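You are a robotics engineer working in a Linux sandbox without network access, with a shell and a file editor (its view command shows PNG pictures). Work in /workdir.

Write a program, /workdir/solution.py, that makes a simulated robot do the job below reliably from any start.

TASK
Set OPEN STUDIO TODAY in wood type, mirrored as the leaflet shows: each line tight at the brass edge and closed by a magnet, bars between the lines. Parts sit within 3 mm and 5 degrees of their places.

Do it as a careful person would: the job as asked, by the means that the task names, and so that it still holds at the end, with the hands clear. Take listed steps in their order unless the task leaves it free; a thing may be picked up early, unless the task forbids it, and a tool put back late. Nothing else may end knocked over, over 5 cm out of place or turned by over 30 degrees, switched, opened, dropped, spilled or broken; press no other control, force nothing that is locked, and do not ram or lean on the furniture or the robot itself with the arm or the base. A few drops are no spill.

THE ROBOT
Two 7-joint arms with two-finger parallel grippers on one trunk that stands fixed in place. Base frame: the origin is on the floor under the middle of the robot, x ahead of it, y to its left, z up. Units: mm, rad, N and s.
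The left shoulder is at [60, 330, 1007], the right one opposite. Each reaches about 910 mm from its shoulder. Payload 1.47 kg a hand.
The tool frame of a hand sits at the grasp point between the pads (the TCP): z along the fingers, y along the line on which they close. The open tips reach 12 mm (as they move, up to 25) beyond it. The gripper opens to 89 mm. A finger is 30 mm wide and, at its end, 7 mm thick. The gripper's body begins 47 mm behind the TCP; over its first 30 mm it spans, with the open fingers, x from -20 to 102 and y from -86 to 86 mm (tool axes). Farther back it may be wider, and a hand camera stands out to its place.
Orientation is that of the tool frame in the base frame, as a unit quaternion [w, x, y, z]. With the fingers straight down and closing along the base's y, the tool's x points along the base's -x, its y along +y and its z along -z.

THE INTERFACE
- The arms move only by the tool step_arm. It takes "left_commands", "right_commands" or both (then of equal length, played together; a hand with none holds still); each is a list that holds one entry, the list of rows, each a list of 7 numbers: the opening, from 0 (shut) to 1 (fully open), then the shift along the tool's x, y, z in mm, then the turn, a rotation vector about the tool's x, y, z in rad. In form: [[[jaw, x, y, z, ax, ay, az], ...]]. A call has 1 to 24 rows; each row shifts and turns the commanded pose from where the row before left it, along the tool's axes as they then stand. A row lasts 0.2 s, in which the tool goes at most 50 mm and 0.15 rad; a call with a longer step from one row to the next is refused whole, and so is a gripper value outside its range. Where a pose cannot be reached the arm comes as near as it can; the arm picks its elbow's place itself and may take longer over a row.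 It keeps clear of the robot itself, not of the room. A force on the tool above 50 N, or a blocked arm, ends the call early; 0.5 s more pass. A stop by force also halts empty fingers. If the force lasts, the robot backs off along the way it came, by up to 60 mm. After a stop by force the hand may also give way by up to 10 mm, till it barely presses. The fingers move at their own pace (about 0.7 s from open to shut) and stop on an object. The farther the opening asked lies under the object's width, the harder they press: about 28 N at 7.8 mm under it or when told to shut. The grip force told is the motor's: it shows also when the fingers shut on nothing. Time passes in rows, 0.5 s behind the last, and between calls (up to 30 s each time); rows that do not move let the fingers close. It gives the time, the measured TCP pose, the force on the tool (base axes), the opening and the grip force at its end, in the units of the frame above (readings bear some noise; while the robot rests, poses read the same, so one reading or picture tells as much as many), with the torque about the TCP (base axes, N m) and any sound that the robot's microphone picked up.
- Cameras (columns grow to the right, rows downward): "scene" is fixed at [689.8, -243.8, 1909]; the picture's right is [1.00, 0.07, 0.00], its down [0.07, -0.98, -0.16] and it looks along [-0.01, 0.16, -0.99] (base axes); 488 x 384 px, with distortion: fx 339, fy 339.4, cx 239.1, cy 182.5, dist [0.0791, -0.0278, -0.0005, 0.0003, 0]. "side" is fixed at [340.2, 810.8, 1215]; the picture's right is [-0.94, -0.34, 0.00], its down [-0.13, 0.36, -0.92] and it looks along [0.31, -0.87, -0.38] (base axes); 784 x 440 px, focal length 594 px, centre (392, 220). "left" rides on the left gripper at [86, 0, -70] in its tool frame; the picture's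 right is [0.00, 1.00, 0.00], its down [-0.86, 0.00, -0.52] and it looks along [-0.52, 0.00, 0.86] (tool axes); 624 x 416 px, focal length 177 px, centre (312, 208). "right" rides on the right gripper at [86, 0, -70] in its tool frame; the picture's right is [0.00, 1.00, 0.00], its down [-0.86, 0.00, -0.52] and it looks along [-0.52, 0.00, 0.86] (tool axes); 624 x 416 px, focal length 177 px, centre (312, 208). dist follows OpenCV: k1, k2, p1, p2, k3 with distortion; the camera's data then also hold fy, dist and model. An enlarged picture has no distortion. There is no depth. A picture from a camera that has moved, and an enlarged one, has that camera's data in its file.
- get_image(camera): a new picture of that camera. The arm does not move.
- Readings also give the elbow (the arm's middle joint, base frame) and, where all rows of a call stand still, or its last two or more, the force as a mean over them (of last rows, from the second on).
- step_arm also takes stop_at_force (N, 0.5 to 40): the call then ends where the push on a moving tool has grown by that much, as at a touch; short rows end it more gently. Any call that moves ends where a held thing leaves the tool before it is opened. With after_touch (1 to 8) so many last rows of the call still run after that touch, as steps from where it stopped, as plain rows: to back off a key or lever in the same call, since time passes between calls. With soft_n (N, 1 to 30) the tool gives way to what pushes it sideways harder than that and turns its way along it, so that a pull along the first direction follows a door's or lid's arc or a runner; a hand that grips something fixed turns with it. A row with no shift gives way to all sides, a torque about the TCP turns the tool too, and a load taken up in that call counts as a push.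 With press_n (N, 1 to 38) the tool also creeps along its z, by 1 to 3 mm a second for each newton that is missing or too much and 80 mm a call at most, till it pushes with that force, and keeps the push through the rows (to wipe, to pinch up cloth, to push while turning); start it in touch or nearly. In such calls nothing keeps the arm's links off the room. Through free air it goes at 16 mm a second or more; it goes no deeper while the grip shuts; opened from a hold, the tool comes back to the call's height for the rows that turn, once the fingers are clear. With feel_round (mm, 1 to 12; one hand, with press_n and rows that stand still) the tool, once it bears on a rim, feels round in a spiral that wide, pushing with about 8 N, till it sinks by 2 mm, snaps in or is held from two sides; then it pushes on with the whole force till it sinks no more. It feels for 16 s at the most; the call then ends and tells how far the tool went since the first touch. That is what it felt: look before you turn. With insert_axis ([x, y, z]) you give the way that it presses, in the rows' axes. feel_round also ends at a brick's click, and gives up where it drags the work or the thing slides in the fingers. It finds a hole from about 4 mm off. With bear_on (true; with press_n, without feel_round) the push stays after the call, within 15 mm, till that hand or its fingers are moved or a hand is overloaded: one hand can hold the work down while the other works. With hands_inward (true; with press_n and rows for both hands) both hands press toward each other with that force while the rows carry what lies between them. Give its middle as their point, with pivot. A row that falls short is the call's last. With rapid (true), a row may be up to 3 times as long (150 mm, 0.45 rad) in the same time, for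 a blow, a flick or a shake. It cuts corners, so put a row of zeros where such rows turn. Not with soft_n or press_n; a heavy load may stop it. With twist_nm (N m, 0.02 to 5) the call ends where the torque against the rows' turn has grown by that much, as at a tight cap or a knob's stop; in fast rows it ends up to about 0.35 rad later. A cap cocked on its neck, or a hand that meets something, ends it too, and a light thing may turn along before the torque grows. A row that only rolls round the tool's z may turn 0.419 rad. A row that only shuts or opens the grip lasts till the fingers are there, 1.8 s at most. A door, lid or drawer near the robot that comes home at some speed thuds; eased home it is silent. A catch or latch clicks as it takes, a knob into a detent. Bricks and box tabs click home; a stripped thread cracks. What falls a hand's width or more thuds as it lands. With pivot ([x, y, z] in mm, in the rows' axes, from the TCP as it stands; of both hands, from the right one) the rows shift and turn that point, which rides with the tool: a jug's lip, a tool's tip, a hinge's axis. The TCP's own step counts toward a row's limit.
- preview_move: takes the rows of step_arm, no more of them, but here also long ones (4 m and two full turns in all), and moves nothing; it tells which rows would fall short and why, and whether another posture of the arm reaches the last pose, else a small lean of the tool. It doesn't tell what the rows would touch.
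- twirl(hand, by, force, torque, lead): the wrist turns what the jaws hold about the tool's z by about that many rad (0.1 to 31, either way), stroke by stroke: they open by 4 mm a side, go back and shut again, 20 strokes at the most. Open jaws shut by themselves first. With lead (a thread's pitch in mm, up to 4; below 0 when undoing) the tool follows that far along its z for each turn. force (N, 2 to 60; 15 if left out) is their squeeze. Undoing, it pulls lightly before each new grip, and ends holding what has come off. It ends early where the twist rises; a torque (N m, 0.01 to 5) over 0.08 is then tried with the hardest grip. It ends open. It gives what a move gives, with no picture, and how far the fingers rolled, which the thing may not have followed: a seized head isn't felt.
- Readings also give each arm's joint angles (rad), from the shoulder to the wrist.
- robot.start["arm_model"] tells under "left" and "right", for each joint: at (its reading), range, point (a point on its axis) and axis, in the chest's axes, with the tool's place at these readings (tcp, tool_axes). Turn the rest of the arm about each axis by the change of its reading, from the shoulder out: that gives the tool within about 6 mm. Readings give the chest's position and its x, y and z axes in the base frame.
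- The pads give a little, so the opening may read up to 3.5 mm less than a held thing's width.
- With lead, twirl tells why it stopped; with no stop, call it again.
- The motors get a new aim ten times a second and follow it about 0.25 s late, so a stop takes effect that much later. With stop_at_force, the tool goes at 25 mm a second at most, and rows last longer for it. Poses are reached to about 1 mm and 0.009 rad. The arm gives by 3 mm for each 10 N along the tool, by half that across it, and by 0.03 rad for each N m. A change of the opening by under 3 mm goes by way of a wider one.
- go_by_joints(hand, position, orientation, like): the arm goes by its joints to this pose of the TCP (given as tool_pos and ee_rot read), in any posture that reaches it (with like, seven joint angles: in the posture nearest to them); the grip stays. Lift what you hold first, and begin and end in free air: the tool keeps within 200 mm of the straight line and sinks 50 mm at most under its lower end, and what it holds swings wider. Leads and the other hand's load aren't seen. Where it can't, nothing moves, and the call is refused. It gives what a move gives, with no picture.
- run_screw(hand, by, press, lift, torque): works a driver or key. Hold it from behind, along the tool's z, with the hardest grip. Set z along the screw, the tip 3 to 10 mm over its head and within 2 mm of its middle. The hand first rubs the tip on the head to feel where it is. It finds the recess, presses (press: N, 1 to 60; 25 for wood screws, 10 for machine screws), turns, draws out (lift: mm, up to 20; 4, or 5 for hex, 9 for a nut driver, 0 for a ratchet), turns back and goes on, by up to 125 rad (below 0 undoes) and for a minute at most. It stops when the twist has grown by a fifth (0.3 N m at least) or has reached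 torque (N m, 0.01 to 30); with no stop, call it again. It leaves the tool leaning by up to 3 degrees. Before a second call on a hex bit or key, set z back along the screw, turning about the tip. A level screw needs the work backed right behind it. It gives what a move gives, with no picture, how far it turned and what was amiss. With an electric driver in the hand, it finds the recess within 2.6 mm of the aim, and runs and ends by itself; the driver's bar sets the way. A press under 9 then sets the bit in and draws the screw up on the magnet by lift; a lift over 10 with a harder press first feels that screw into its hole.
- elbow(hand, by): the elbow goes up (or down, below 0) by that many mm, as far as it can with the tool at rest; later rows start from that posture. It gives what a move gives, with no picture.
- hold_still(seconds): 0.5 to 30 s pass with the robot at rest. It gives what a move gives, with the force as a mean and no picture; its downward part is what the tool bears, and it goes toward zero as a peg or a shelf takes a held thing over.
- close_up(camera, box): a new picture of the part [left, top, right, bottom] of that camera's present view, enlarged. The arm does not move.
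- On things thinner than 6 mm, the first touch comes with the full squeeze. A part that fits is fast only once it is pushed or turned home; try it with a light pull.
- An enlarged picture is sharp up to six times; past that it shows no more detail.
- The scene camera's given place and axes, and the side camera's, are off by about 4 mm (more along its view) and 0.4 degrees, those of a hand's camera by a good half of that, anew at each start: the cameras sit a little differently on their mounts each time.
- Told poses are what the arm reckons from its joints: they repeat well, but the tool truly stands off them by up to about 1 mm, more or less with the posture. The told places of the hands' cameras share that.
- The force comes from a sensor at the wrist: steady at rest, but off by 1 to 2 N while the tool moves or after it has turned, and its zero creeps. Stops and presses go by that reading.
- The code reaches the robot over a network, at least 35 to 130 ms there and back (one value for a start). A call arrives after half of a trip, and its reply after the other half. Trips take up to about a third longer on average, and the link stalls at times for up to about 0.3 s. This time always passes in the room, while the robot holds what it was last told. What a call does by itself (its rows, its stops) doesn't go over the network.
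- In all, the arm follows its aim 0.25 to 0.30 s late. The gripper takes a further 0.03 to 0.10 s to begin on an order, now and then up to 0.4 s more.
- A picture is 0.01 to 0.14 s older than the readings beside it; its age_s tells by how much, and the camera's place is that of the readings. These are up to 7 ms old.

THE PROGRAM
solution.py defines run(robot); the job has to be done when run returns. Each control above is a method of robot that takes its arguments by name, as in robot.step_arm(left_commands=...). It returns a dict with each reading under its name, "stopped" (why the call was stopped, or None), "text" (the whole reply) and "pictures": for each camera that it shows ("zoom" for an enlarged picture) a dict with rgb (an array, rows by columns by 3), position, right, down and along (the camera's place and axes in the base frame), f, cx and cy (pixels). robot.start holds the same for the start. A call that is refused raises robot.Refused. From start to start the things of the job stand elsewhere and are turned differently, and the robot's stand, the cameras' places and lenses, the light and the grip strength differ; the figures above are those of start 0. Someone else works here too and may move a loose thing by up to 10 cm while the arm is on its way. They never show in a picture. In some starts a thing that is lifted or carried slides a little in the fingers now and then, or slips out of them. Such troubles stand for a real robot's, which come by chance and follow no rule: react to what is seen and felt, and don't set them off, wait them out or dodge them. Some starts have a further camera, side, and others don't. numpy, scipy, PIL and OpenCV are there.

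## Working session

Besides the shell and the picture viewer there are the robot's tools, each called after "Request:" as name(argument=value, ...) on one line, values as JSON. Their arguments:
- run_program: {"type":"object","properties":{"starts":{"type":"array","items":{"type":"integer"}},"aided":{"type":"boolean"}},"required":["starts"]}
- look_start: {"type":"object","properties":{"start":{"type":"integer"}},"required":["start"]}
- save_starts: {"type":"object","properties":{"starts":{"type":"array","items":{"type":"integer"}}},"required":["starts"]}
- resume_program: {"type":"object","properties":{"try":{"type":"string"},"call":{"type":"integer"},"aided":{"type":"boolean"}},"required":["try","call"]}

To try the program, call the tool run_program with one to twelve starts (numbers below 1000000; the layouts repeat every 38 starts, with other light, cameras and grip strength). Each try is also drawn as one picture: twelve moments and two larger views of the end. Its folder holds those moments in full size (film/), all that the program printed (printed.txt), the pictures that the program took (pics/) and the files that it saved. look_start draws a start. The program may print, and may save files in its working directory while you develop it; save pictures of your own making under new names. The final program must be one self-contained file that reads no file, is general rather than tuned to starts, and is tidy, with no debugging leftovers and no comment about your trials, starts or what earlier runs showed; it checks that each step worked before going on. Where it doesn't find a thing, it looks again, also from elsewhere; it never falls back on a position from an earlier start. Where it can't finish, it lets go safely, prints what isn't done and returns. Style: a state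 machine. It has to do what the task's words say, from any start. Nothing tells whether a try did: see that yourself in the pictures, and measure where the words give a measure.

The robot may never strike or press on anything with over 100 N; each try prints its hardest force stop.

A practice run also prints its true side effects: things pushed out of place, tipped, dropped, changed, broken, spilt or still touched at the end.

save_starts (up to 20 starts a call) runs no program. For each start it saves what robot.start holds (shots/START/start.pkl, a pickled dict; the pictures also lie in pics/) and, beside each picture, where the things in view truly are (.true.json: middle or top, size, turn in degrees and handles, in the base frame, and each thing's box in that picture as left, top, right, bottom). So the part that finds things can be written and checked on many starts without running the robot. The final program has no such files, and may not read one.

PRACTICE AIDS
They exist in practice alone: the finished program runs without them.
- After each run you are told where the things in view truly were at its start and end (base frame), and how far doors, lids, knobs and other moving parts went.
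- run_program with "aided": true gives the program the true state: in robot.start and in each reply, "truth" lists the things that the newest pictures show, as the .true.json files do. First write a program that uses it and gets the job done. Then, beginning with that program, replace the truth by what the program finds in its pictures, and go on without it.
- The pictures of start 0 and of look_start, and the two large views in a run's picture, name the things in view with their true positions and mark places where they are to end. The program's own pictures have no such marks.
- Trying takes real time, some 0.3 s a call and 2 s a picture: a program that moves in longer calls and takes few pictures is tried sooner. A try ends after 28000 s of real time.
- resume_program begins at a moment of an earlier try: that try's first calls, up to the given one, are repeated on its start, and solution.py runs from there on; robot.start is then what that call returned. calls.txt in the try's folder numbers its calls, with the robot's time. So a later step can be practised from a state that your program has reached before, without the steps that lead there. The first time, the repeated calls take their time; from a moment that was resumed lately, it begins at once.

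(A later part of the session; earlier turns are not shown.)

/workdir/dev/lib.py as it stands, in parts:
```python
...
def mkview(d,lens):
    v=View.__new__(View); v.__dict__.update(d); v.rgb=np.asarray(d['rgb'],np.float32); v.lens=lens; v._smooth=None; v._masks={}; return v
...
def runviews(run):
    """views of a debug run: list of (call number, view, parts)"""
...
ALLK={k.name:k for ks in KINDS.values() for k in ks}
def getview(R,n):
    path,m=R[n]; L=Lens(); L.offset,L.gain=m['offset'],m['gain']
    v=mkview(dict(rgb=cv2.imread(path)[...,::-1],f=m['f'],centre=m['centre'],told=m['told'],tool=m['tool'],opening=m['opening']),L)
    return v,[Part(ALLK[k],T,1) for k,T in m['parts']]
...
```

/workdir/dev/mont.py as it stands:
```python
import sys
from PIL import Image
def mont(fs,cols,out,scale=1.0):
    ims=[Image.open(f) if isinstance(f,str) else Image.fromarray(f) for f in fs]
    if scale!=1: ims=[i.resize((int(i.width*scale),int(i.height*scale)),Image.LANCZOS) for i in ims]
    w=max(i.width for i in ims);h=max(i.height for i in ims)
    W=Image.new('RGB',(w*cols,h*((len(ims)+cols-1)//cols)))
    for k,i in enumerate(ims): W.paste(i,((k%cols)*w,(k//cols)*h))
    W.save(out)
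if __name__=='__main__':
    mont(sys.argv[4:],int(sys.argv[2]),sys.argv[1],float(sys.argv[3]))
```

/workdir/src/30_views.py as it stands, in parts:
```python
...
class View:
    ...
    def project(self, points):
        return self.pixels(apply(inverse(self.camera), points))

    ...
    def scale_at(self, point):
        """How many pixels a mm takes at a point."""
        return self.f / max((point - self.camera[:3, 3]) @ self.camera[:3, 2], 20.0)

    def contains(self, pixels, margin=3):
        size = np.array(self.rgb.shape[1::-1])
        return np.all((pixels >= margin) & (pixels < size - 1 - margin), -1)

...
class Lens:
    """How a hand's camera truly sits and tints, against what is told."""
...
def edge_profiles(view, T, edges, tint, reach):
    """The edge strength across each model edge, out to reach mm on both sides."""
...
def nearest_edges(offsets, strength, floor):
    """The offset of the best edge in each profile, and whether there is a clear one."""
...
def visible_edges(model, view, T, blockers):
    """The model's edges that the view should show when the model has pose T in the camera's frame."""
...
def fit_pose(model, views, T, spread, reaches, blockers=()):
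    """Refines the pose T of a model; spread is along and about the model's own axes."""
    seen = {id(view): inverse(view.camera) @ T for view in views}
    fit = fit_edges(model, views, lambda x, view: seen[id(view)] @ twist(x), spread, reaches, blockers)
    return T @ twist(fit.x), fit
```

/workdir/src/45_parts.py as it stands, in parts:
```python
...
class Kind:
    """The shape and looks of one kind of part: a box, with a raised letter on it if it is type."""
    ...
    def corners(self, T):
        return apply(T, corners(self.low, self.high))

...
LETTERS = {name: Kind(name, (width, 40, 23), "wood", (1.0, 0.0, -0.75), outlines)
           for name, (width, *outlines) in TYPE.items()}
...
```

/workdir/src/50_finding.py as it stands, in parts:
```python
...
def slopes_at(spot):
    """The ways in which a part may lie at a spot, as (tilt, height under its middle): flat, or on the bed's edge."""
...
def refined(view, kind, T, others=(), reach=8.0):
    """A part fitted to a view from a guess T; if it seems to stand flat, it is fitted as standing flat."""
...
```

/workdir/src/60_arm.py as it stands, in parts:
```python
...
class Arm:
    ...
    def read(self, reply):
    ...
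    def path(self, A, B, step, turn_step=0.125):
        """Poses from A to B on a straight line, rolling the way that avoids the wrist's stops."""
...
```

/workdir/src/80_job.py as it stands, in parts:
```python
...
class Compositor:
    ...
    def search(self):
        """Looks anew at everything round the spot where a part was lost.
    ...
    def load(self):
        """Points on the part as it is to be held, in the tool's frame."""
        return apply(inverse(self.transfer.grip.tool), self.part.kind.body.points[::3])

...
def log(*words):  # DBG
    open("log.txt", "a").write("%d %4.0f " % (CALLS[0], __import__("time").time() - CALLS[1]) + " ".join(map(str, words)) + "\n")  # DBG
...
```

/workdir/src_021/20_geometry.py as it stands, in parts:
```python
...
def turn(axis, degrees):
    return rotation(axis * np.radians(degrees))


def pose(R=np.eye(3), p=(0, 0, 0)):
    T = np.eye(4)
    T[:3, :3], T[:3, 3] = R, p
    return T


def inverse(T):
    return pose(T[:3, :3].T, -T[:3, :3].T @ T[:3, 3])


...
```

```bash
cd /workdir && cat src/30_views.py; sed -n 1,164p src/40_press.py
```

```text
# --------------------------------------------------------------------------- pictures

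class View:
    """A picture of a hand's camera, with the hand as it then stood."""

    def __init__(self, picture, arm):
        self.rgb = picture["rgb"].astype(np.float32)
        self.f = picture["f"]
        self.centre = np.array([picture["cx"], picture["cy"]]) - 0.5
        u, _, v = np.linalg.svd(np.c_[picture["right"], picture["down"], picture["along"]])
        self.told = arm.base @ pose(u @ v, picture["position"])
        self.tool, self.opening, self.lens = arm.tool, arm.opening, arm.lens
        self._smooth, self._masks = None, {}
        __import__("pickle").dump(dict(f=self.f, centre=self.centre, told=self.told, tool=self.tool, opening=self.opening, offset=self.lens.offset, gain=self.lens.gain, parts=[(p.kind.name, p.T) for p in JOB[0].parts]), open("views.pkl", "ab"))  # DBG

    @property
    def camera(self):
        return self.told @ self.lens.offset

    @property
    def smooth(self):
        """The picture without its grain and colour cast."""
        if self._smooth is None:
            self._smooth = cv2.GaussianBlur(self.rgb, (0, 0), 0.9) * self.lens.gain
        return self._smooth

    def pixels(self, seen):
        """Where points given in the camera's frame show."""
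        return seen[..., :2] / np.maximum(seen[..., 2:], 1.0) * self.f + self.centre

    def project(self, points):
        return self.pixels(apply(inverse(self.camera), points))

    def on_plane(self, pixels, z):
        """Where the rays through the pixels meet the level plane at height z."""
        flat = (np.asarray(pixels, float) - self.centre) / self.f
        ray = np.concatenate([flat, np.ones_like(flat[..., :1])], -1) @ self.camera[:3, :3].T
        eye = self.camera[:3, 3]
        return eye + ray * (z - eye[2]) / np.minimum(ray[..., 2:], -1e-3)

    def scale_at(self, point):
        """How many pixels a mm takes at a point."""
        return self.f / max((point - self.camera[:3, 3]) @ self.camera[:3, 2], 20.0)

    def contains(self, pixels, margin=3):
        size = np.array(self.rgb.shape[1::-1])
        return np.all((pixels >= margin) & (pixels < size - 1 - margin), -1)

    def plan(self, image, T, xs, ys):
        """The image as seen from above on the xy plane of T: rows along xs, columns along ys."""
        grid = np.stack(np.broadcast_arrays(xs[:, None], ys[None, :], 0.0), -1)
        u = self.project(apply(T, grid)).astype(np.float32)
        return cv2.remap(image, u[..., 0], u[..., 1], cv2.INTER_LINEAR)

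    def mask(self, material, shade=1.0):
        """The pixels that have a material's colour; with shade under 1, also in deep shadow or white glare."""
        if (material, shade) not in self._masks:
            self._masks[material, shade] = self._mask(material, shade)
        return self._masks[material, shade]

    def _mask(self, material, shade):
        r, g, b = np.moveaxis(self.smooth, -1, 0)
        warm = r - b
        hue = (g - b) / np.maximum(warm, 1)
        rich = warm / np.maximum(r, 1)
        blown = self.rgb[..., 0] > 235
        if material == "red":
            return (r - g > 40 * shade) & (blown | (rich > 0.42 * shade ** 0.3)) & (hue < 0.17)
        if material == "brown":
            return (warm > 18 * shade) & (rich > 0.36) & (hue >= 0.17) & (hue < 0.48)
        if material == "paper":
            return (np.minimum(r, b) > 110) & (np.abs(rich) < 0.25)
        plain = (warm > 28 * shade) & (r > 58 * shade) & (rich > 0.3) & (hue >= 0.41 * shade ** 0.2) & (hue < 1.1)
        glaring = (blown | (r > 170) & (rich > 0.3 * shade ** 0.7)) & (warm > 22) & (hue > 0.5)
        return plain | glaring | blown & (self.rgb[..., 1] > 235) & (shade < 1)

    def finger_boxes(self):
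        """The hand's own parts, as boxes that may hide things."""
        return [(self.tool, low, high) for low, high in hand_boxes(self.opening)[:SEEN_HAND_BOXES]]


class Lens:
    """How a hand's camera truly sits and tints, against what is told."""

    def __init__(self):
        self.offset = np.eye(4)
        self.gain = np.ones(3, np.float32)


Edges = namedtuple("Edges", "points tangents inward")
Fit = namedtuple("Fit", "x support count")
FIT_STEPS = np.array([0.01] * 3 + [1e-4] * 3)
READING_SPREAD = np.array([0.15] * 3 + [5e-4] * 3)
POSTURE_SPREAD = 4.5 * READING_SPREAD


def edge_profiles(view, T, edges, tint, reach):
    """The edge strength across each model edge, out to reach mm on both sides."""
    seen = apply(T, edges.points)
    u = view.pixels(seen)
    tangent = view.pixels(seen + 0.1 * edges.tangents @ T[:3, :3].T) - u
    normal = tangent[:, ::-1] * [1, -1] / np.maximum(np.linalg.norm(tangent, axis=1), 1e-9)[:, None]
    scale = view.f / np.maximum(seen[:, 2], 1.0)
    if tint is not None:
        inward = view.pixels(seen + 0.1 * edges.inward @ T[:3, :3].T) - u
        normal *= np.where((normal * inward).sum(1) < 0, -1, 1)[:, None]
    half = int(np.clip(np.ceil(2 * reach * np.median(scale)), 4, 40))
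    step = np.maximum(0.5, reach * scale / half)
    offsets = np.arange(-half - 1, half + 2) * step[:, None]
    at = (u[:, None] + offsets[..., None] * normal[:, None]).astype(np.float32)
    colours = cv2.remap(view.smooth, at[..., 0], at[..., 1], cv2.INTER_LINEAR, borderMode=cv2.BORDER_REPLICATE)
    if tint is None:
        level = np.log(colours + 12)
        strength = np.linalg.norm(level[:, 2:] - level[:, :-2], axis=-1) * 100
    else:
        level = colours @ np.float32(tint)
        strength = np.maximum(level[:, 2:] - level[:, :-2], 0)
    return u, normal, scale, offsets[:, 1:-1], strength


def nearest_edges(offsets, strength, floor):
    """The offset of the best edge in each profile, and whether there is a clear one."""
    closeness = 1 - 0.5 * np.linspace(-1, 1, strength.shape[1]) ** 2
    peak = np.zeros_like(strength, bool)
    peak[:, 1:-1] = (strength[:, 1:-1] >= strength[:, :-2]) & (strength[:, 1:-1] > strength[:, 2:])
    best = np.clip(np.argmax(strength * peak * closeness, 1), 1, strength.shape[1] - 2)
    rows = np.arange(len(best))
    left, mid, right = (strength[rows, best + k] for k in (-1, 0, 1))
    fraction = np.clip(0.5 * (right - left) / np.maximum(2 * mid - left - right, 1e-6), -0.5, 0.5)
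    offset = offsets[rows, best] + fraction * (offsets[:, 1] - offsets[:, 0])
    return offset, peak[rows, best] & (mid > floor)


def fit_edges(model, views, place, spread, reaches, blockers=(), start=None):
    """Fits parameters x, of prior spread `spread`, so that the model's edges lie on the pictures' edges.

    place(x, view) gives the model's pose in the view's camera frame. Each entry of reaches is one
    round, and tells how far (mm) edges are sought in it. Parameters come in sixes, as for twist().
    """
    spread = np.asarray(spread, float)
    free = np.flatnonzero(spread)
    x = np.zeros(len(spread)) if start is None else np.array(start, float)
    steps = np.resize(FIT_STEPS, len(x))
    sets, support, count = [], 0.0, 0
    for turn_number, reach in enumerate(reaches):
        if turn_number % 3 == 0:
            sets = [visible_edges(model, view, place(x, view), blockers) for view in views]
        jacobians, residuals, found, close = [], [], [], []
        for view, edges in zip(views, sets):
            if len(edges.points) < 4:
                continue
            u, normal, scale, offsets, strength = edge_profiles(view, place(x, view), edges, model.tint, reach)
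            offset, clear = nearest_edges(offsets, strength, model.edge_floor)
            columns = []
            for i in free:
                nudged = x.copy()
                nudged[i] += steps[i]
                moved = view.pixels(apply(place(nudged, view), edges.points)) - u
                columns.append((moved * normal).sum(1) / scale / steps[i])
            jacobians.append(np.array(columns).T)
            residuals.append(offset / scale)
            found.append(clear)
            close.append(clear & (np.abs(offset) < np.maximum(0.45 * scale, 1.2)))
        if not residuals:
            return Fit(x, 0.0, 0)
        J, r, found = np.vstack(jacobians), np.concatenate(residuals), np.concatenate(found)
        support, count = float(np.concatenate(close).mean()), len(r)
        width = max(0.3 * reach, 0.12)
        prior = 1 / spread[free] ** 2
        change = np.zeros(len(free))
        for k in range(4):
            weight = found / (1 + ((r - J @ change) / (width * (3 if k == 0 else 1))) ** 2) / (4 * width ** 2)
            change = np.linalg.solve(J.T @ (J * weight[:, None]) + np.diag(prior),
                                     J.T @ (weight * r) - prior * x[free])
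        x[free] += change
    return Fit(x, support, count)


def fit_across(model, views, place, spread, slack, reaches, blockers=(), start=None):
    """As fit_edges, allowing for the hand to have stood off its readings by about `slack` at each view.

    The fit's parameters come in rows of six: those of `spread`, then a correction for each view.
    """
    n = len(spread)

    def loosened(x, view):
        return twist(x[n:].reshape(-1, 6)[views.index(view)]) @ place(x[:n], view)

    start = np.r_[np.zeros(n) if start is None else start, np.zeros(6 * len(views))]
    fit = fit_edges(model, views, loosened, np.r_[spread, np.tile(slack, len(views))], reaches, blockers, start)
    return fit._replace(x=fit.x.reshape(-1, 6))


def visible_edges(model, view, T, blockers):
    """The model's edges that the view should show when the model has pose T in the camera's frame."""
    edges = model.edges(view, T, blockers)
    seen = apply(T, edges.points)
    keep = view.contains(view.pixels(seen)) & (seen[:, 2] > 20)
    keep &= ~hidden(view.camera[:3, 3], apply(view.camera, seen), view.finger_boxes() + list(blockers))
    return Edges(*(array[keep] for array in edges))


def fit_pose(model, views, T, spread, reaches, blockers=()):
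    """Refines the pose T of a model; spread is along and about the model's own axes."""
    seen = {id(view): inverse(view.camera) @ T for view in views}
    fit = fit_edges(model, views, lambda x, view: seen[id(view)] @ twist(x), spread, reaches, blockers)
    return T @ twist(fit.x), fit


# --------------------------------------------------------------------------- the chase

def chase_boxes(T=np.eye(4), top=WALL_HEIGHT):
    (xi, yi), (xo, yo) = CHASE_INNER, CHASE_OUTER
    spans = [((xi, xo), (-yo, yo)), ((-xi, xi), (yi, yo))] + [(tooth, (-BRASS_Y, yi)) for tooth in TEETH]
    return [(T, (min(s * x0, s * x1), min(s * y0, s * y1), BED_Z), (max(s * x0, s * x1), max(s * y0, s * y1), top))
            for (x0, x1), (y0, y1) in spans for s in (1, -1)]


def walls_near(point):
    return chase_boxes() if np.all(np.abs(point[:2]) < np.add(CHASE_OUTER, 50)) else []


class ChaseEdges:
    """Every crease of the chase, of whatever shade."""

    tint, edge_floor = None, 2.5

    def __init__(self):
        (xi, yi), (xo, yo), h, c, face = CHASE_INNER, CHASE_OUTER, WALL_HEIGHT, CHAMFER, -BRASS_Y
        lines = [((x, -88, z), (x, 88, z), 4) for x, z in ((xi, 0), (xi, h - c), (xi + c, h), (xo - c, h))]
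        lines += [((-77, y, h), (77, y, h), 4) for y in (yi + c, yo - c)]
        for a, b in TEETH:
            lines += [((a + 2, y, z), (b - 2, y, z), 3) for y, z in ((face, 0), (face, h - c), (face + c, h))]
            for x, inward in ((a, 1), (b, -1)):
                if abs(x) < xi:
                    lines += [((x + inward * c, face + 1.5, h), (x + inward * c, yi - 0.5, h), 1.5),
                              ((x, face + 0.5, 0), (x, yi - 0.5, 0), 2), ((x, face, 1), (x, face, h - 2), 2)]
        points = [along(a, b, spacing) for a, b, spacing in lines]
        tangents = np.vstack([np.tile(np.subtract(b, a) / np.linalg.norm(np.subtract(b, a)), (len(p), 1))
                              for (a, b, _), p in zip(lines, points)])
        points = np.vstack(points)
        self.points = np.vstack([points, points * [-1, -1, 1]])
        self.tangents = np.vstack([tangents, tangents * [-1, -1, 1]])
        self.solids = chase_boxes(top=WALL_HEIGHT - CHAMFER)

    def edges(self, view, T, _):
        keep = ~hidden(inverse(T)[:3, 3], self.points, self.solids)
        return Edges(self.points[keep], self.tangents[keep], self.tangents[keep])


class BrassEdges:
    """The outlines of the three brass pieces."""

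    tint, edge_floor = (0.0, 1.0, -1.0), 4.0

    def __init__(self):
        self.pieces = [BoxOutline((a, -CHASE_INNER[1], 0), (b, BRASS_Y, WALL_HEIGHT - 0.3), 2.0) for a, b in TEETH]
        self.solids = chase_boxes(top=WALL_HEIGHT - CHAMFER)[:4]

    def edges(self, view, T, _):
        eye = inverse(T)[:3, 3]
        edges = Edges(*map(np.vstack, zip(*(piece.seen_from(eye) for piece in self.pieces))))
        keep = ~hidden(eye, edges.points, self.solids)
        return Edges(*(array[keep] for array in edges))


class BoxOutline:
    """Points on the twelve edges of a box, which may be rounded."""

    def __init__(self, low, high, spacing, end_spacing=None, rounding=0.0):
        self.corners, self.rounding = corners(low, high), rounding
        middle, half = (np.add(low, high) / 2, np.subtract(high, low) / 2)
        rows = []
        for i, s, t in product(range(3), (1, -1), (1, -1)):
            axis, first, second = np.eye(3)[i], s * np.eye(3)[i - 1], t * np.eye(3)[i - 2]
            through, extent = middle + (first + second) * half, axis * (half - 0.7 - rounding)
            step = end_spacing if end_spacing and half[i] < half.max() else spacing
            rows += [(p, axis, first, second) for p in along(through - extent, through + extent, step)]
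        self.points, self.tangents, self.first, self.second = np.moveaxis(np.array(rows), 1, 0)

    def seen_from(self, eye, without_base=False):
        """The outline of the faces that are turned to the eye, if need be without the base."""
        ray = eye - self.points
        faces = [((normal * ray).sum(1) > 0) & ~(without_base & (normal[:, 2] < 0))
                 for normal in (self.first, self.second)]
        rim = faces[0] != faces[1]
        inward, outward = -(self.first + self.second)[rim], np.cross(self.tangents[rim], ray[rim])
        outward /= -np.linalg.norm(outward, axis=1, keepdims=True) * np.sign((outward * inward).sum(1, keepdims=True))
        points = self.points[rim] + self.rounding * (inward + outward)
        if without_base:
            base = inward[:, 2] > 0
            points[base], inward[base] = self.points[rim][base], Z
        return Edges(points, self.tangents[rim], inward)


CHASE, BRASS = ChaseEdges(), BrassEdges()
CHASE_CORNERS = corners((-CHASE_OUTER[0], -CHASE_OUTER[1], 0), (*CHASE_OUTER, WALL_HEIGHT))


def chase_guesses(view, z, count=3):
    """Poses at which the view shows three yellow pieces in a row, with a bare floor beside them; the best first."""
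    cell, reach = 2.0, 460.0
    middle = view.on_plane(np.array(view.rgb.shape[1::-1]) / 2, z)
    ticks = np.arange(-reach, reach, cell)
    r, g, b = np.moveaxis(view.smooth, -1, 0)
    yellow = view.plan(np.maximum(g - b - np.abs(r - g), 0) / (g + 60), pose(p=middle + 8 * Z), ticks, ticks)
    bare = view.plan(np.float32((r - b < 0.2 * r + 10) & (r + b > 70)), pose(p=middle), ticks, ticks)
    near = np.arange(-30.0, 31.0, cell)
    grid = np.stack(np.broadcast_arrays(near[:, None], near[None, :], 0.0), -1)
    floor = along((0, 26, 0), (0, 176, 0), 6)[:, None] + along((-65, 0, 0), (65, 0, 0), 8)
    guesses = []
    for yaw in range(0, 180, 4):
        x, y, _ = np.moveaxis(np.abs(grid @ turn(Z, yaw)), -1, 0)
        piece, around = (y < 4.5) & (x < 20), (y > 7) & (y < 16) & (x < 29) | (y < 7) & (x > 23) & (x < 29)
        single = cv2.filter2D(yellow, -1, np.float32(piece / piece.sum() - around / around.sum()))
        step = np.round(turn(Z, yaw)[:2, 0] * PITCH / cell).astype(int)
        score = np.min([np.roll(single, k * step, (0, 1)) for k in (-1, 0, 1)], 0)
        peaks = np.argwhere(score == cv2.dilate(score, np.ones((31, 31))))
        for (i, j), way in product(peaks[np.argsort(-score[tuple(peaks.T)])[:2]], (yaw, yaw + 180)):
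            T = pose(turn(Z, way), middle + [ticks[i], ticks[j], 0])
            cells = np.clip(((apply(T, floor) - middle)[..., :2] + reach) / cell, 0, len(ticks) - 1).astype(int)
            bareness = bare[cells[..., 0], cells[..., 1]].mean()
            guesses.append((score[i, j] * bareness ** 3, T @ pose(p=(0, 4 - BRASS_Y, 0))))
    chosen = []
    for score, T in sorted(guesses, key=lambda guess: -guess[0]):
        if score > 0.01 and all(distance(T, other) > 40 for other in chosen):
            chosen.append(T)
    return chosen[:count]


def fit_chase_coarsely(view, T):
    """The chase's level pose in a view, from a guess that may be some mm and degrees off."""
    T, _ = fit_pose(BRASS, [view], T, (15, 15, 0, 0, 0, 0.1), (9, 6, 4))
    T, _ = fit_pose(CHASE, [view], T, (3, 3, 6, 0, 0, 0.03), (4, 3, 2, 1.5))
    return fit_pose(CHASE, [view], T, (3, 3, 6, 0, 0, 0.02), (2, 1.5, 1, 0.7, 0.5))


def fit_chase_closely(views, blockers):
    """The chase's pose where it should be at the origin. Its ends have like edges side by side, so each is tried."""
    guesses = [pose(p=shift * Y) for shift in (0, -2.5, 2.5, -5, 5)] + [fit_chase_coarsely(views[0], np.eye(4))[0]]
    fits = [fit_pose(CHASE, views, T, (1.5, 1.5, 0.7, 0, 0, 0.004), (1.5, 1.0, 0.7, 0.6, 0.5), blockers)
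            for T in guesses]
    return max(fits, key=lambda fit: fit[1].support - 0.015 * min(np.linalg.norm(fit[0][:3, 3]), 10))


def calibrate_lens(views, T):
    """Sets the lens's offset from views of the chase at several rolls; gives the chase's pose and the fit."""
    lens = views[0].lens
    start = {id(view): inverse(view.camera) @ T for view in views}

    def place(x, view):
        return inverse(twist(x[:6])) @ start[id(view)] @ twist(x[6:])

    level, tilted = ((3, 3, 3, 0.005, 0.005, 0.005, 10, 10, 3, tilt, tilt, 0.05) for tilt in (0, 0.004))
    fit = fit_edges(BRASS, views, place, level, (8, 6, 4, 3, 2, 1.5))
    fit = fit_edges(CHASE, views, place, tilted, (4, 3, 3, 2, 2, 1.5, 1.5, 1, 1), start=fit.x)
    fit = fit_across(CHASE, views, place, tilted, READING_SPREAD, (1, 1, 0.8, 0.6, 0.5, 0.5), start=fit.x)
    lens.offset = lens.offset @ twist(fit.x[0])
    return T @ twist(fit.x[1] * [1, 1, 1, 0, 0, 1]), fit


def balance_white(views, T):
    """Sets the lens's gain so that the chase's floor shows grey."""
    floor = apply(T, along((-60, 0, 0), (60, 0, 0), 10)[:, None] + along((0, -70, 0), (0, 70, 0), 10)).reshape(-1, 3)
    samples = []
    for view in views:
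        u = view.project(floor)
        u = u[view.contains(u) & ~hidden(view.camera[:3, 3], floor, view.finger_boxes())].astype(int)
        samples.append(view.rgb[u[:, 1], u[:, 0]])
    shade = np.median(np.vstack(samples), 0)
    views[0].lens.gain = np.float32(shade.mean() / shade)
```

```bash
cd /workdir && python - <<'EOF'
exec(open('dev/lib.py').read())
acc=pickle.load(open('/tmp/acc.pkl','rb'))
ims=[cv2.resize(e[0].clip(0,255).astype(np.uint8),None,fx=.5,fy=.5,interpolation=cv2.INTER_AREA) for e in acc['I']]
ims+=[cv2.resize(e[0].clip(0,255).astype(np.uint8),None,fx=.5,fy=.5,interpolation=cv2.INTER_AREA) for e in acc['S']]
print([e[2] for e in acc['I']])
mont(ims,8,'pics/a.png')
EOF
grep -h -A1 "<- I" runs/022*/log.txt | grep hover
```

```text
['runs/022_start37', 'runs/022_start37', 'runs/022_start39', 'runs/022_start42', 'runs/022_start43', 'runs/022_start44', 'runs/022_start45', 'runs/022_start45', 'runs/022_start46', 'runs/022_start48']
402  821   hover 0.97 [-0.5 -0.1  0. ] 0.1 z 7.5
431  891   hover 1.0 [ 0.1 -0.8 -0. ] 0.3 z 7.5
387  817   hover 0.89 [ 0.4 -0.2 -0. ] 0.4 z -0.5
347  729   hover 0.93 [-0.7 -0.7 -0. ] 0.2 z -0.5
373  835   hover 0.89 [0.3 0.8 0. ] 0.1 z -0.5
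345  714   hover 0.0 [0. 0. 0.] 0.0 z 7.5
353  728   hover 1.0 [ 0.3 -0.6 -0. ] 0.0 z 7.5
391  833   hover 1.0 [ 1.3  0.9 -0. ] 0.0 z -0.5
398  816   hover 0.95 [ 1.2  0.3 -0. ] 0.1 z -0.5
383  834   hover 0.95 [-0.4  0.5 -0. ] 0.3 z 7.5
404  873   hover 0.96 [-0.  0. -0.] 0.0 z 7.5
346  763   hover 0.98 [-0.5  1.   0.3] 6.4 z 7.8
376  822   hover 0.99 [ 1.8 -1.1 -0.3] 0.1 z 7.5
391  808   hover 0.94 [0.5 1.  0. ] 0.1 z -0.5
420  889   hover 0.9 [-0.2 -1.4 -0. ] 0.1 z -0.5
374  788   hover 1.0 [ 0.9 -0.2  0. ] 0.4 z -0.5
391  824   hover 0.98 [-0.3  0.4 -0. ] 0.0 z 7.5
352  748   hover 1.0 [ 0.6 -1.9 -0. ] 0.0 z -0.5
367  781   hover 1.0 [ 2.5  2.5 -0. ] 2.8 z 7.5
```

View /workdir/pics/a.png

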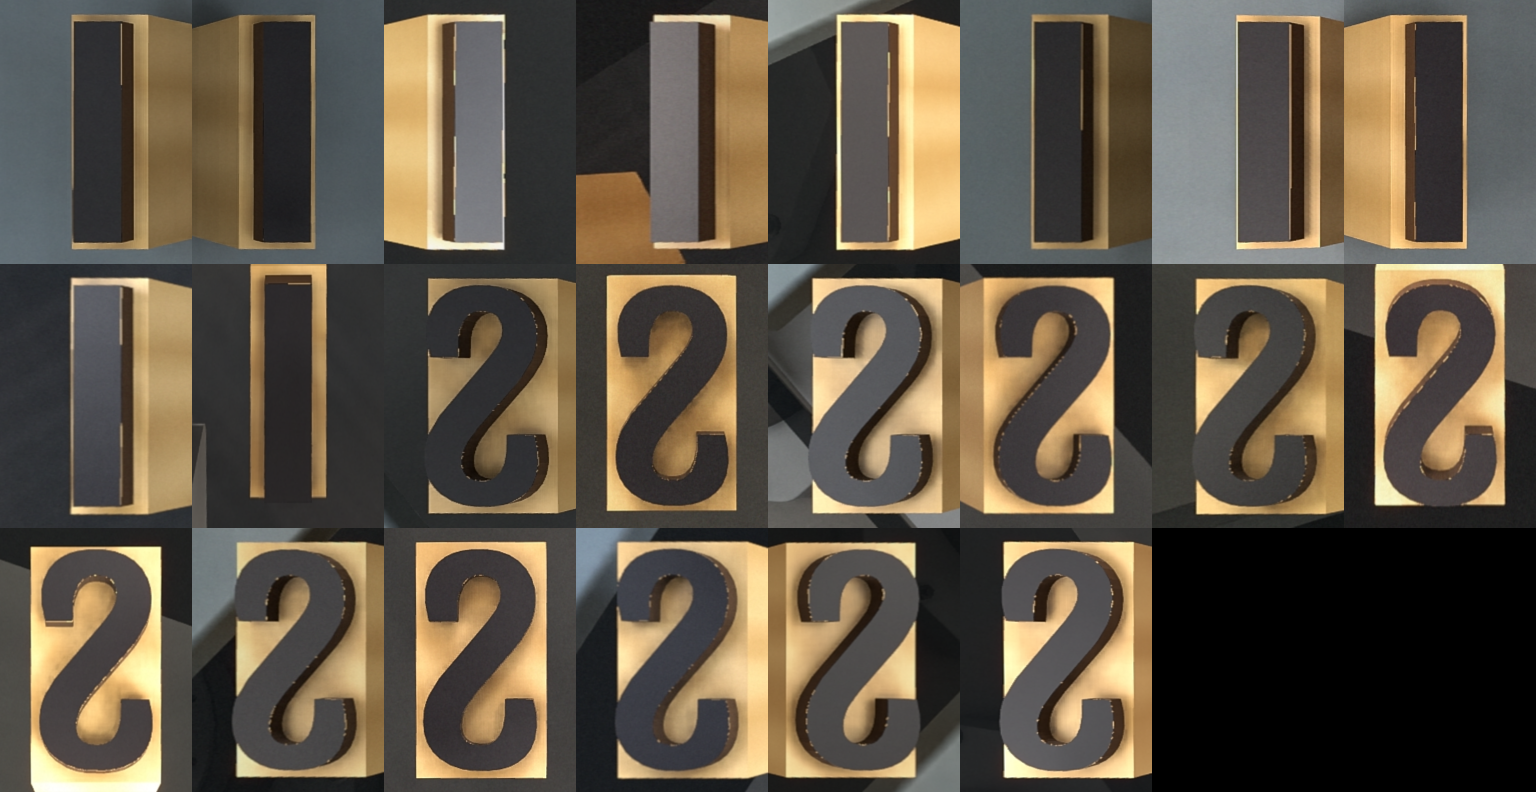

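```bash
cd /workdir && cat > dev/t17.py <<'EOF'
exec(open('dev/lib.py').read())
acc=pickle.load(open('/tmp/acc.pkl','rb'))
st=[]
for im,eye,d in acc['S']:
    w=im@np.float32([1,0,-.75]); ink=np.median(w[250:280,180:200]); 
    wood=cv2.GaussianBlur(cv2.dilate(w,np.ones((15,15))),(0,0),2)
    st.append((w-ink)/np.maximum(wood-ink,25))
st=np.array(st); mx=np.sort(st,0)[-4:-1].mean(0)
up=4; big=cv2.resize(cv2.GaussianBlur(mx,(0,0),.7),None,fx=up,fy=up,interpolation=cv2.INTER_CUBIC)
cs,_=cv2.findContours(np.uint8(big<.5),cv2.RETR_LIST,cv2.CHAIN_APPROX_NONE)
c=max((c for c in cs if cv2.pointPolygonTest(c,(192*up,264*up),False)>0),key=lambda c:-cv2.contourArea(c))
a=cv2.approxPolyDP(c,0.11*12*up,True)[:,0]
xy=np.c_[(a[:,0]+.5)/12/up-16,22-(a[:,1]+.5)/12/up]
print(len(xy),cv2.contourArea(np.float32(xy),True),cv2.contourArea(np.float32(LETTERS['S'].outlines[0]),True)); print(xy.round(1).ravel().tolist())
np.save('/tmp/S.npy',xy)
im=cv2.cvtColor(np.uint8(np.clip(big,0,1)*200+30),cv2.COLOR_GRAY2RGB)
def px(o): return np.int32(np.c_[(o[:,0]+16)*12*up,(22-o[:,1])*12*up])
cv2.polylines(im,[px(xy)],True,(0,255,0),2); cv2.polylines(im,[px(-xy)],True,(255,0,0),2); cv2.polylines(im,[px(LETTERS['S'].outlines[0])],True,(0,120,255),2)
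cv2.imwrite('pics/a.png',cv2.resize(im,None,fx=.5,fy=.5,interpolation=cv2.INTER_AREA)[...,::-1])
EOF
python dev/t17.py
```

```text
74 380.92013662163544 382.9649797952177
[-1.3, 18.4, -3.8, 17.9, -5.6, 17.1, -7.3, 15.6, -8.3, 13.8, -8.6, 13.6, -9.0, 12.1, -9.1, 9.2, -8.3, 6.7, -7.5, 6.5, -4.2, 6.5, -4.0, 6.7, -3.9, 9.6, -3.4, 11.4, -2.8, 12.8, -2.4, 13.3, -1.0, 14.1, 0.6, 14.3, 2.6, 13.5, 3.6, 11.9, 3.6, 9.9, 2.9, 8.5, 1.8, 6.8, -6.6, -3.1, -8.1, -5.7, -8.6, -6.2, -9.3, -8.2, -9.4, -10.8, -9.2, -12.4, -8.6, -13.9, -7.6, -15.3, -6.4, -16.4, -4.8, -17.4, -2.7, -18.1, -1.4, -18.3, 1.2, -18.4, 3.4, -18.1, 5.9, -17.1, 7.3, -16.1, 8.4, -14.8, 9.0, -13.3, 9.4, -11.1, 9.3, -8.8, 8.9, -6.7, 8.5, -6.6, 6.4, -6.5, 4.6, -6.6, 4.4, -6.8, 4.3, -10.1, 4.1, -11.2, 3.6, -12.2, 2.6, -13.5, 0.8, -14.3, -0.1, -14.4, -1.4, -13.8, -2.2, -13.7, -3.0, -12.8, -3.3, -11.9, -3.3, -10.4, -2.9, -8.8, -2.4, -7.6, -0.6, -5.1, 5.8, 2.1, 7.3, 4.3, 8.7, 7.1, 9.1, 8.5, 9.2, 10.9, 9.0, 12.2, 8.5, 13.7, 7.5, 15.3, 6.2, 16.6, 4.6, 17.5, 3.0, 18.1, 1.1, 18.4]
```

View /workdir/pics/a.png

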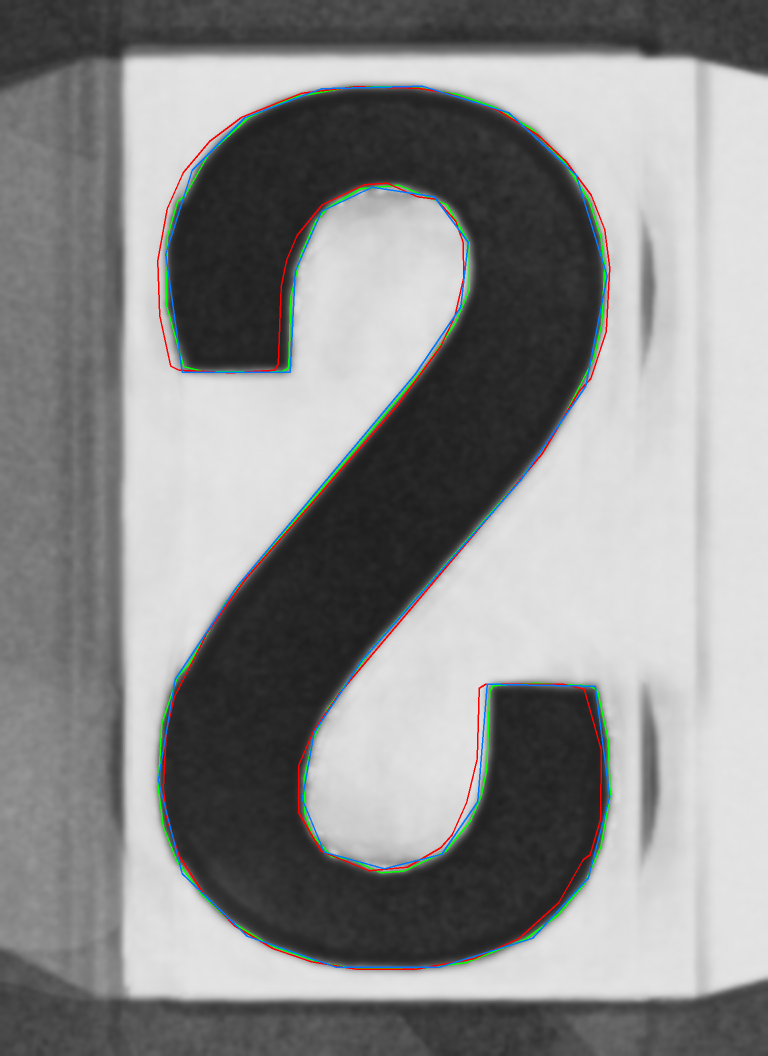

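```bash
cd /workdir && cat > dev/t18.py <<'EOF'
exec(open('dev/lib.py').read())
import re
kind=ALLK['S']; out=[]
for d in sorted(glob.glob('runs/01[789]_*')+glob.glob('runs/02[12]_*')):
    if not os.path.exists(d+'/log.txt'): continue
    K=int(d.split('start')[1])%38
    ts=[t for f in glob.glob(f'shots/{K}/pics/*.true.json') for t in json.load(open(f))['things'] if t['name']=='letter s block']
    if not ts: continue
    t=ts[0]
    L=open(d+'/log.txt').read().splitlines()
    m=re.findall(r'press \S+ \S+ \[(.*?)\]','\n'.join(L)); 
    if not m: continue
    C=np.array([float(x) for x in m[-1].split()])
    try: R=runviews('/workdir/'+d)
    except Exception as e: print(d,e); continue
    plan=None; where=np.array(t['centre'])-C
    for l in L:
        if '<-' in l: plan=l
        what=None
        if 'found S' in l and l.split()[-1]=='1': what='survey'; at=re.search(r'at \((.*?)\)',l)[1]
        if 'hover' in l and '<- S' in plan and float(l.split()[3])>.7: what='hover'; at=re.search(r'at \((.*?)\)',plan)[1]
        if 'shut' in l and '<- S' in plan: break
        if not what: continue
        at=np.array([float(x) for x in at.split(',')])
        if np.linalg.norm(at-where[:2])>6: continue
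        n=int(l.split()[0])
        for k in sorted((k for k in R if k<=n),reverse=True)[:4]:
            v,parts=getview(R,k)
            T=pose(turn(Z,t['yaw']),(*at,where[2]-.5))
            if v.contains(v.project(kind.corners(T))).all() and v.scale_at(T[:3,3])>1.5: break
        else: continue
        o=[p.box for p in parts if p.kind is not kind and np.linalg.norm(p.place-T[:3,3])<85+p.kind.high.max()]
        q=max((refined(v,kind,G,o) for G in [T]+[pose(s@T[:3,:3],T[:3,3]) for s,_ in slopes_at(T[:3,3])[1:]]),key=lambda q:q.match)
        if q.match<.7: continue
        dd=dict(rgb=v.rgb.astype(np.uint8),f=v.f,centre=v.centre,told=v.told,tool=v.tool,opening=v.opening)
        out.append((d,what,dd,v.lens.offset,v.lens.gain,q.T,o,q.match))
pickle.dump(out,open('/tmp/sviews.pkl','wb')); print(len(out),Counter(o[1] for o in out))
EOF
time python dev/t18.py
cat > dev/t19.py <<'EOF'
exec(open('dev/lib.py').read())
S=pickle.load(open('/tmp/sviews.pkl','rb'))
fine=(-4,6.5,-3.9,9.6,-3.4,11.5,-2.5,13.2,-1,14.1,0.6,14.3,2.5,13.5,3.5,11.9,3.6,9.9,1.8,6.8,-6.6,-3.1,-8.4,-5.9,-9.3,-8.3,-9.4,-10.8,-8.7,-13.8,-7,-16,-4.8,-17.4,-1.6,-18.3,1.2,-18.4,3.5,-18.1,6,-17.1,8.3,-14.9,9.3,-12,9.3,-8.8,8.8,-6.5,4.4,-6.5,4.3,-10.2,3.7,-12.1,2.6,-13.5,0.4,-14.3,-2,-13.8,-3.1,-12.6,-3.3,-10.4,-2.5,-7.7,-0.6,-5.1,5.8,2.1,7.5,4.6,8.9,7.6,9.2,10.9,8.5,13.8,6.6,16.3,4,17.8,1.1,18.4,-1.4,18.4,-3.8,17.9,-5.7,17.1,-7.5,15.4,-8.9,12.5,-9.1,9.3,-8.4,6.5)
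kinds={'old':ALLK['S'],'fine':Kind('S',(22,40,23),'wood',(1,0,-.75),[fine])}
def misfit(view,kind,T,others):
    T,_=fit_pose(kind,[view],T,(1,1,1,.02,.02,.02),(.7,.6,.6),others)
    Tc=inverse(view.camera)@T
    _,_,scale,offsets,strength=edge_profiles(view,Tc,visible_edges(kind,view,Tc,others),kind.tint,.7)
    offset,clear=nearest_edges(offsets,strength,kind.edge_floor)
    r=(offset/scale)[clear]
    return np.minimum(np.abs(r-np.median(r)),.4).mean()
for d,what,dd,off,gain,T,o,m in S:
    L=Lens(); L.offset,L.gain=off,gain; v=mkview(dd,L)
    r=[[misfit(v,k,G,o) for G in (T,T@pose(turn(Z,180)))] for k in kinds.values()]
    print(d[5:],what,'%.2f sc %.1f'%(m,v.scale_at(T[:3,3])),*['  %.3f %.3f %+.3f'%(a,b,b-a) for a,b in r],'<<<' if r[1][1]<r[1][0] else '')
EOF
python dev/t19.py
```

```text
39 Counter({'hover': 22, 'survey': 17})
021_start13 survey 1.00 sc 3.7   0.051 0.098 +0.047   0.058 0.100 +0.043 
021_start13 hover 1.00 sc 6.5   0.033 0.080 +0.046   0.043 0.080 +0.038 
021_start18 survey 0.97 sc 2.9   0.087 0.114 +0.027   0.078 0.116 +0.038 
021_start18 hover 1.00 sc 6.4   0.037 0.080 +0.043   0.045 0.082 +0.036 
021_start19 survey 1.00 sc 2.8   0.062 0.115 +0.053   0.074 0.117 +0.043 
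021_start19 hover 1.00 sc 6.7   0.037 0.088 +0.052   0.045 0.087 +0.042 
021_start22 survey 1.00 sc 2.9   0.073 0.108 +0.035   0.073 0.105 +0.032 
021_start22 hover 1.00 sc 6.5   0.036 0.076 +0.039   0.041 0.075 +0.034 
021_start23 survey 1.00 sc 2.8   0.078 0.117 +0.038   0.079 0.123 +0.043 
021_start23 hover 0.98 sc 6.3   0.040 0.083 +0.043   0.048 0.083 +0.035 
021_start26 survey 1.00 sc 2.8   0.083 0.128 +0.045   0.095 0.125 +0.030 
021_start26 hover 1.00 sc 6.7   0.033 0.075 +0.042   0.040 0.079 +0.039 
021_start32 survey 1.00 sc 3.2   0.069 0.122 +0.053   0.082 0.124 +0.042 
021_start32 hover 0.97 sc 6.5   0.047 0.080 +0.033   0.053 0.083 +0.030 
021_start34 survey 0.98 sc 2.8   0.079 0.118 +0.038   0.088 0.113 +0.025 
021_start34 hover 1.00 sc 6.7   0.037 0.076 +0.038   0.041 0.078 +0.037 
021_start5 hover 1.00 sc 6.3   0.044 0.089 +0.045   0.053 0.089 +0.037 
021_start6 survey 1.00 sc 2.8   0.067 0.103 +0.036   0.070 0.104 +0.034 
021_start6 hover 1.00 sc 6.6   0.042 0.082 +0.040   0.047 0.083 +0.037 
022_start37 survey 1.00 sc 2.8   0.053 0.105 +0.052   0.068 0.103 +0.035 
022_start37 survey 1.00 sc 2.8   0.053 0.101 +0.048   0.059 0.100 +0.041 
022_start37 hover 1.00 sc 6.5   0.038 0.080 +0.042   0.043 0.078 +0.035 
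022_start38 hover 1.00 sc 6.4   0.049 0.086 +0.037   0.045 0.085 +0.040 
022_start39 survey 1.00 sc 2.8   0.070 0.103 +0.033   0.075 0.109 +0.034 
022_start39 hover 0.98 sc 6.8   0.036 0.074 +0.038   0.038 0.078 +0.040 
022_start40 survey 1.00 sc 2.8   0.074 0.106 +0.032   0.068 0.111 +0.044 
022_start40 hover 1.00 sc 6.7   0.036 0.081 +0.045   0.045 0.083 +0.038 
022_start41 survey 0.98 sc 2.8   0.065 0.116 +0.051   0.071 0.114 +0.044 
022_start41 hover 0.98 sc 6.5   0.035 0.077 +0.041   0.041 0.079 +0.038 
022_start42 hover 1.00 sc 6.2   0.049 0.093 +0.044   0.057 0.093 +0.035 
022_start43 hover 0.98 sc 6.3   0.057 0.095 +0.037   0.068 0.101 +0.033 
022_start44 survey 1.00 sc 2.8   0.075 0.118 +0.044   0.088 0.113 +0.025 
022_start44 hover 0.98 sc 6.5   0.038 0.078 +0.040   0.045 0.080 +0.035 
022_start45 hover 1.00 sc 6.4   0.047 0.087 +0.040   0.050 0.088 +0.039 
022_start46 survey 1.00 sc 2.8   0.070 0.128 +0.057   0.082 0.129 +0.047 
022_start46 hover 0.98 sc 6.7   0.035 0.075 +0.040   0.038 0.078 +0.039 
022_start47 survey 1.00 sc 2.8   0.073 0.108 +0.035   0.080 0.113 +0.032 
022_start47 hover 1.00 sc 6.8   0.034 0.077 +0.043   0.046 0.079 +0.034 
022_start48 hover 1.00 sc 6.6   0.038 0.078 +0.040   0.043 0.078 +0.035 
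real	0m4.142s
user	0m3.921s
sys	0m0.203s
```

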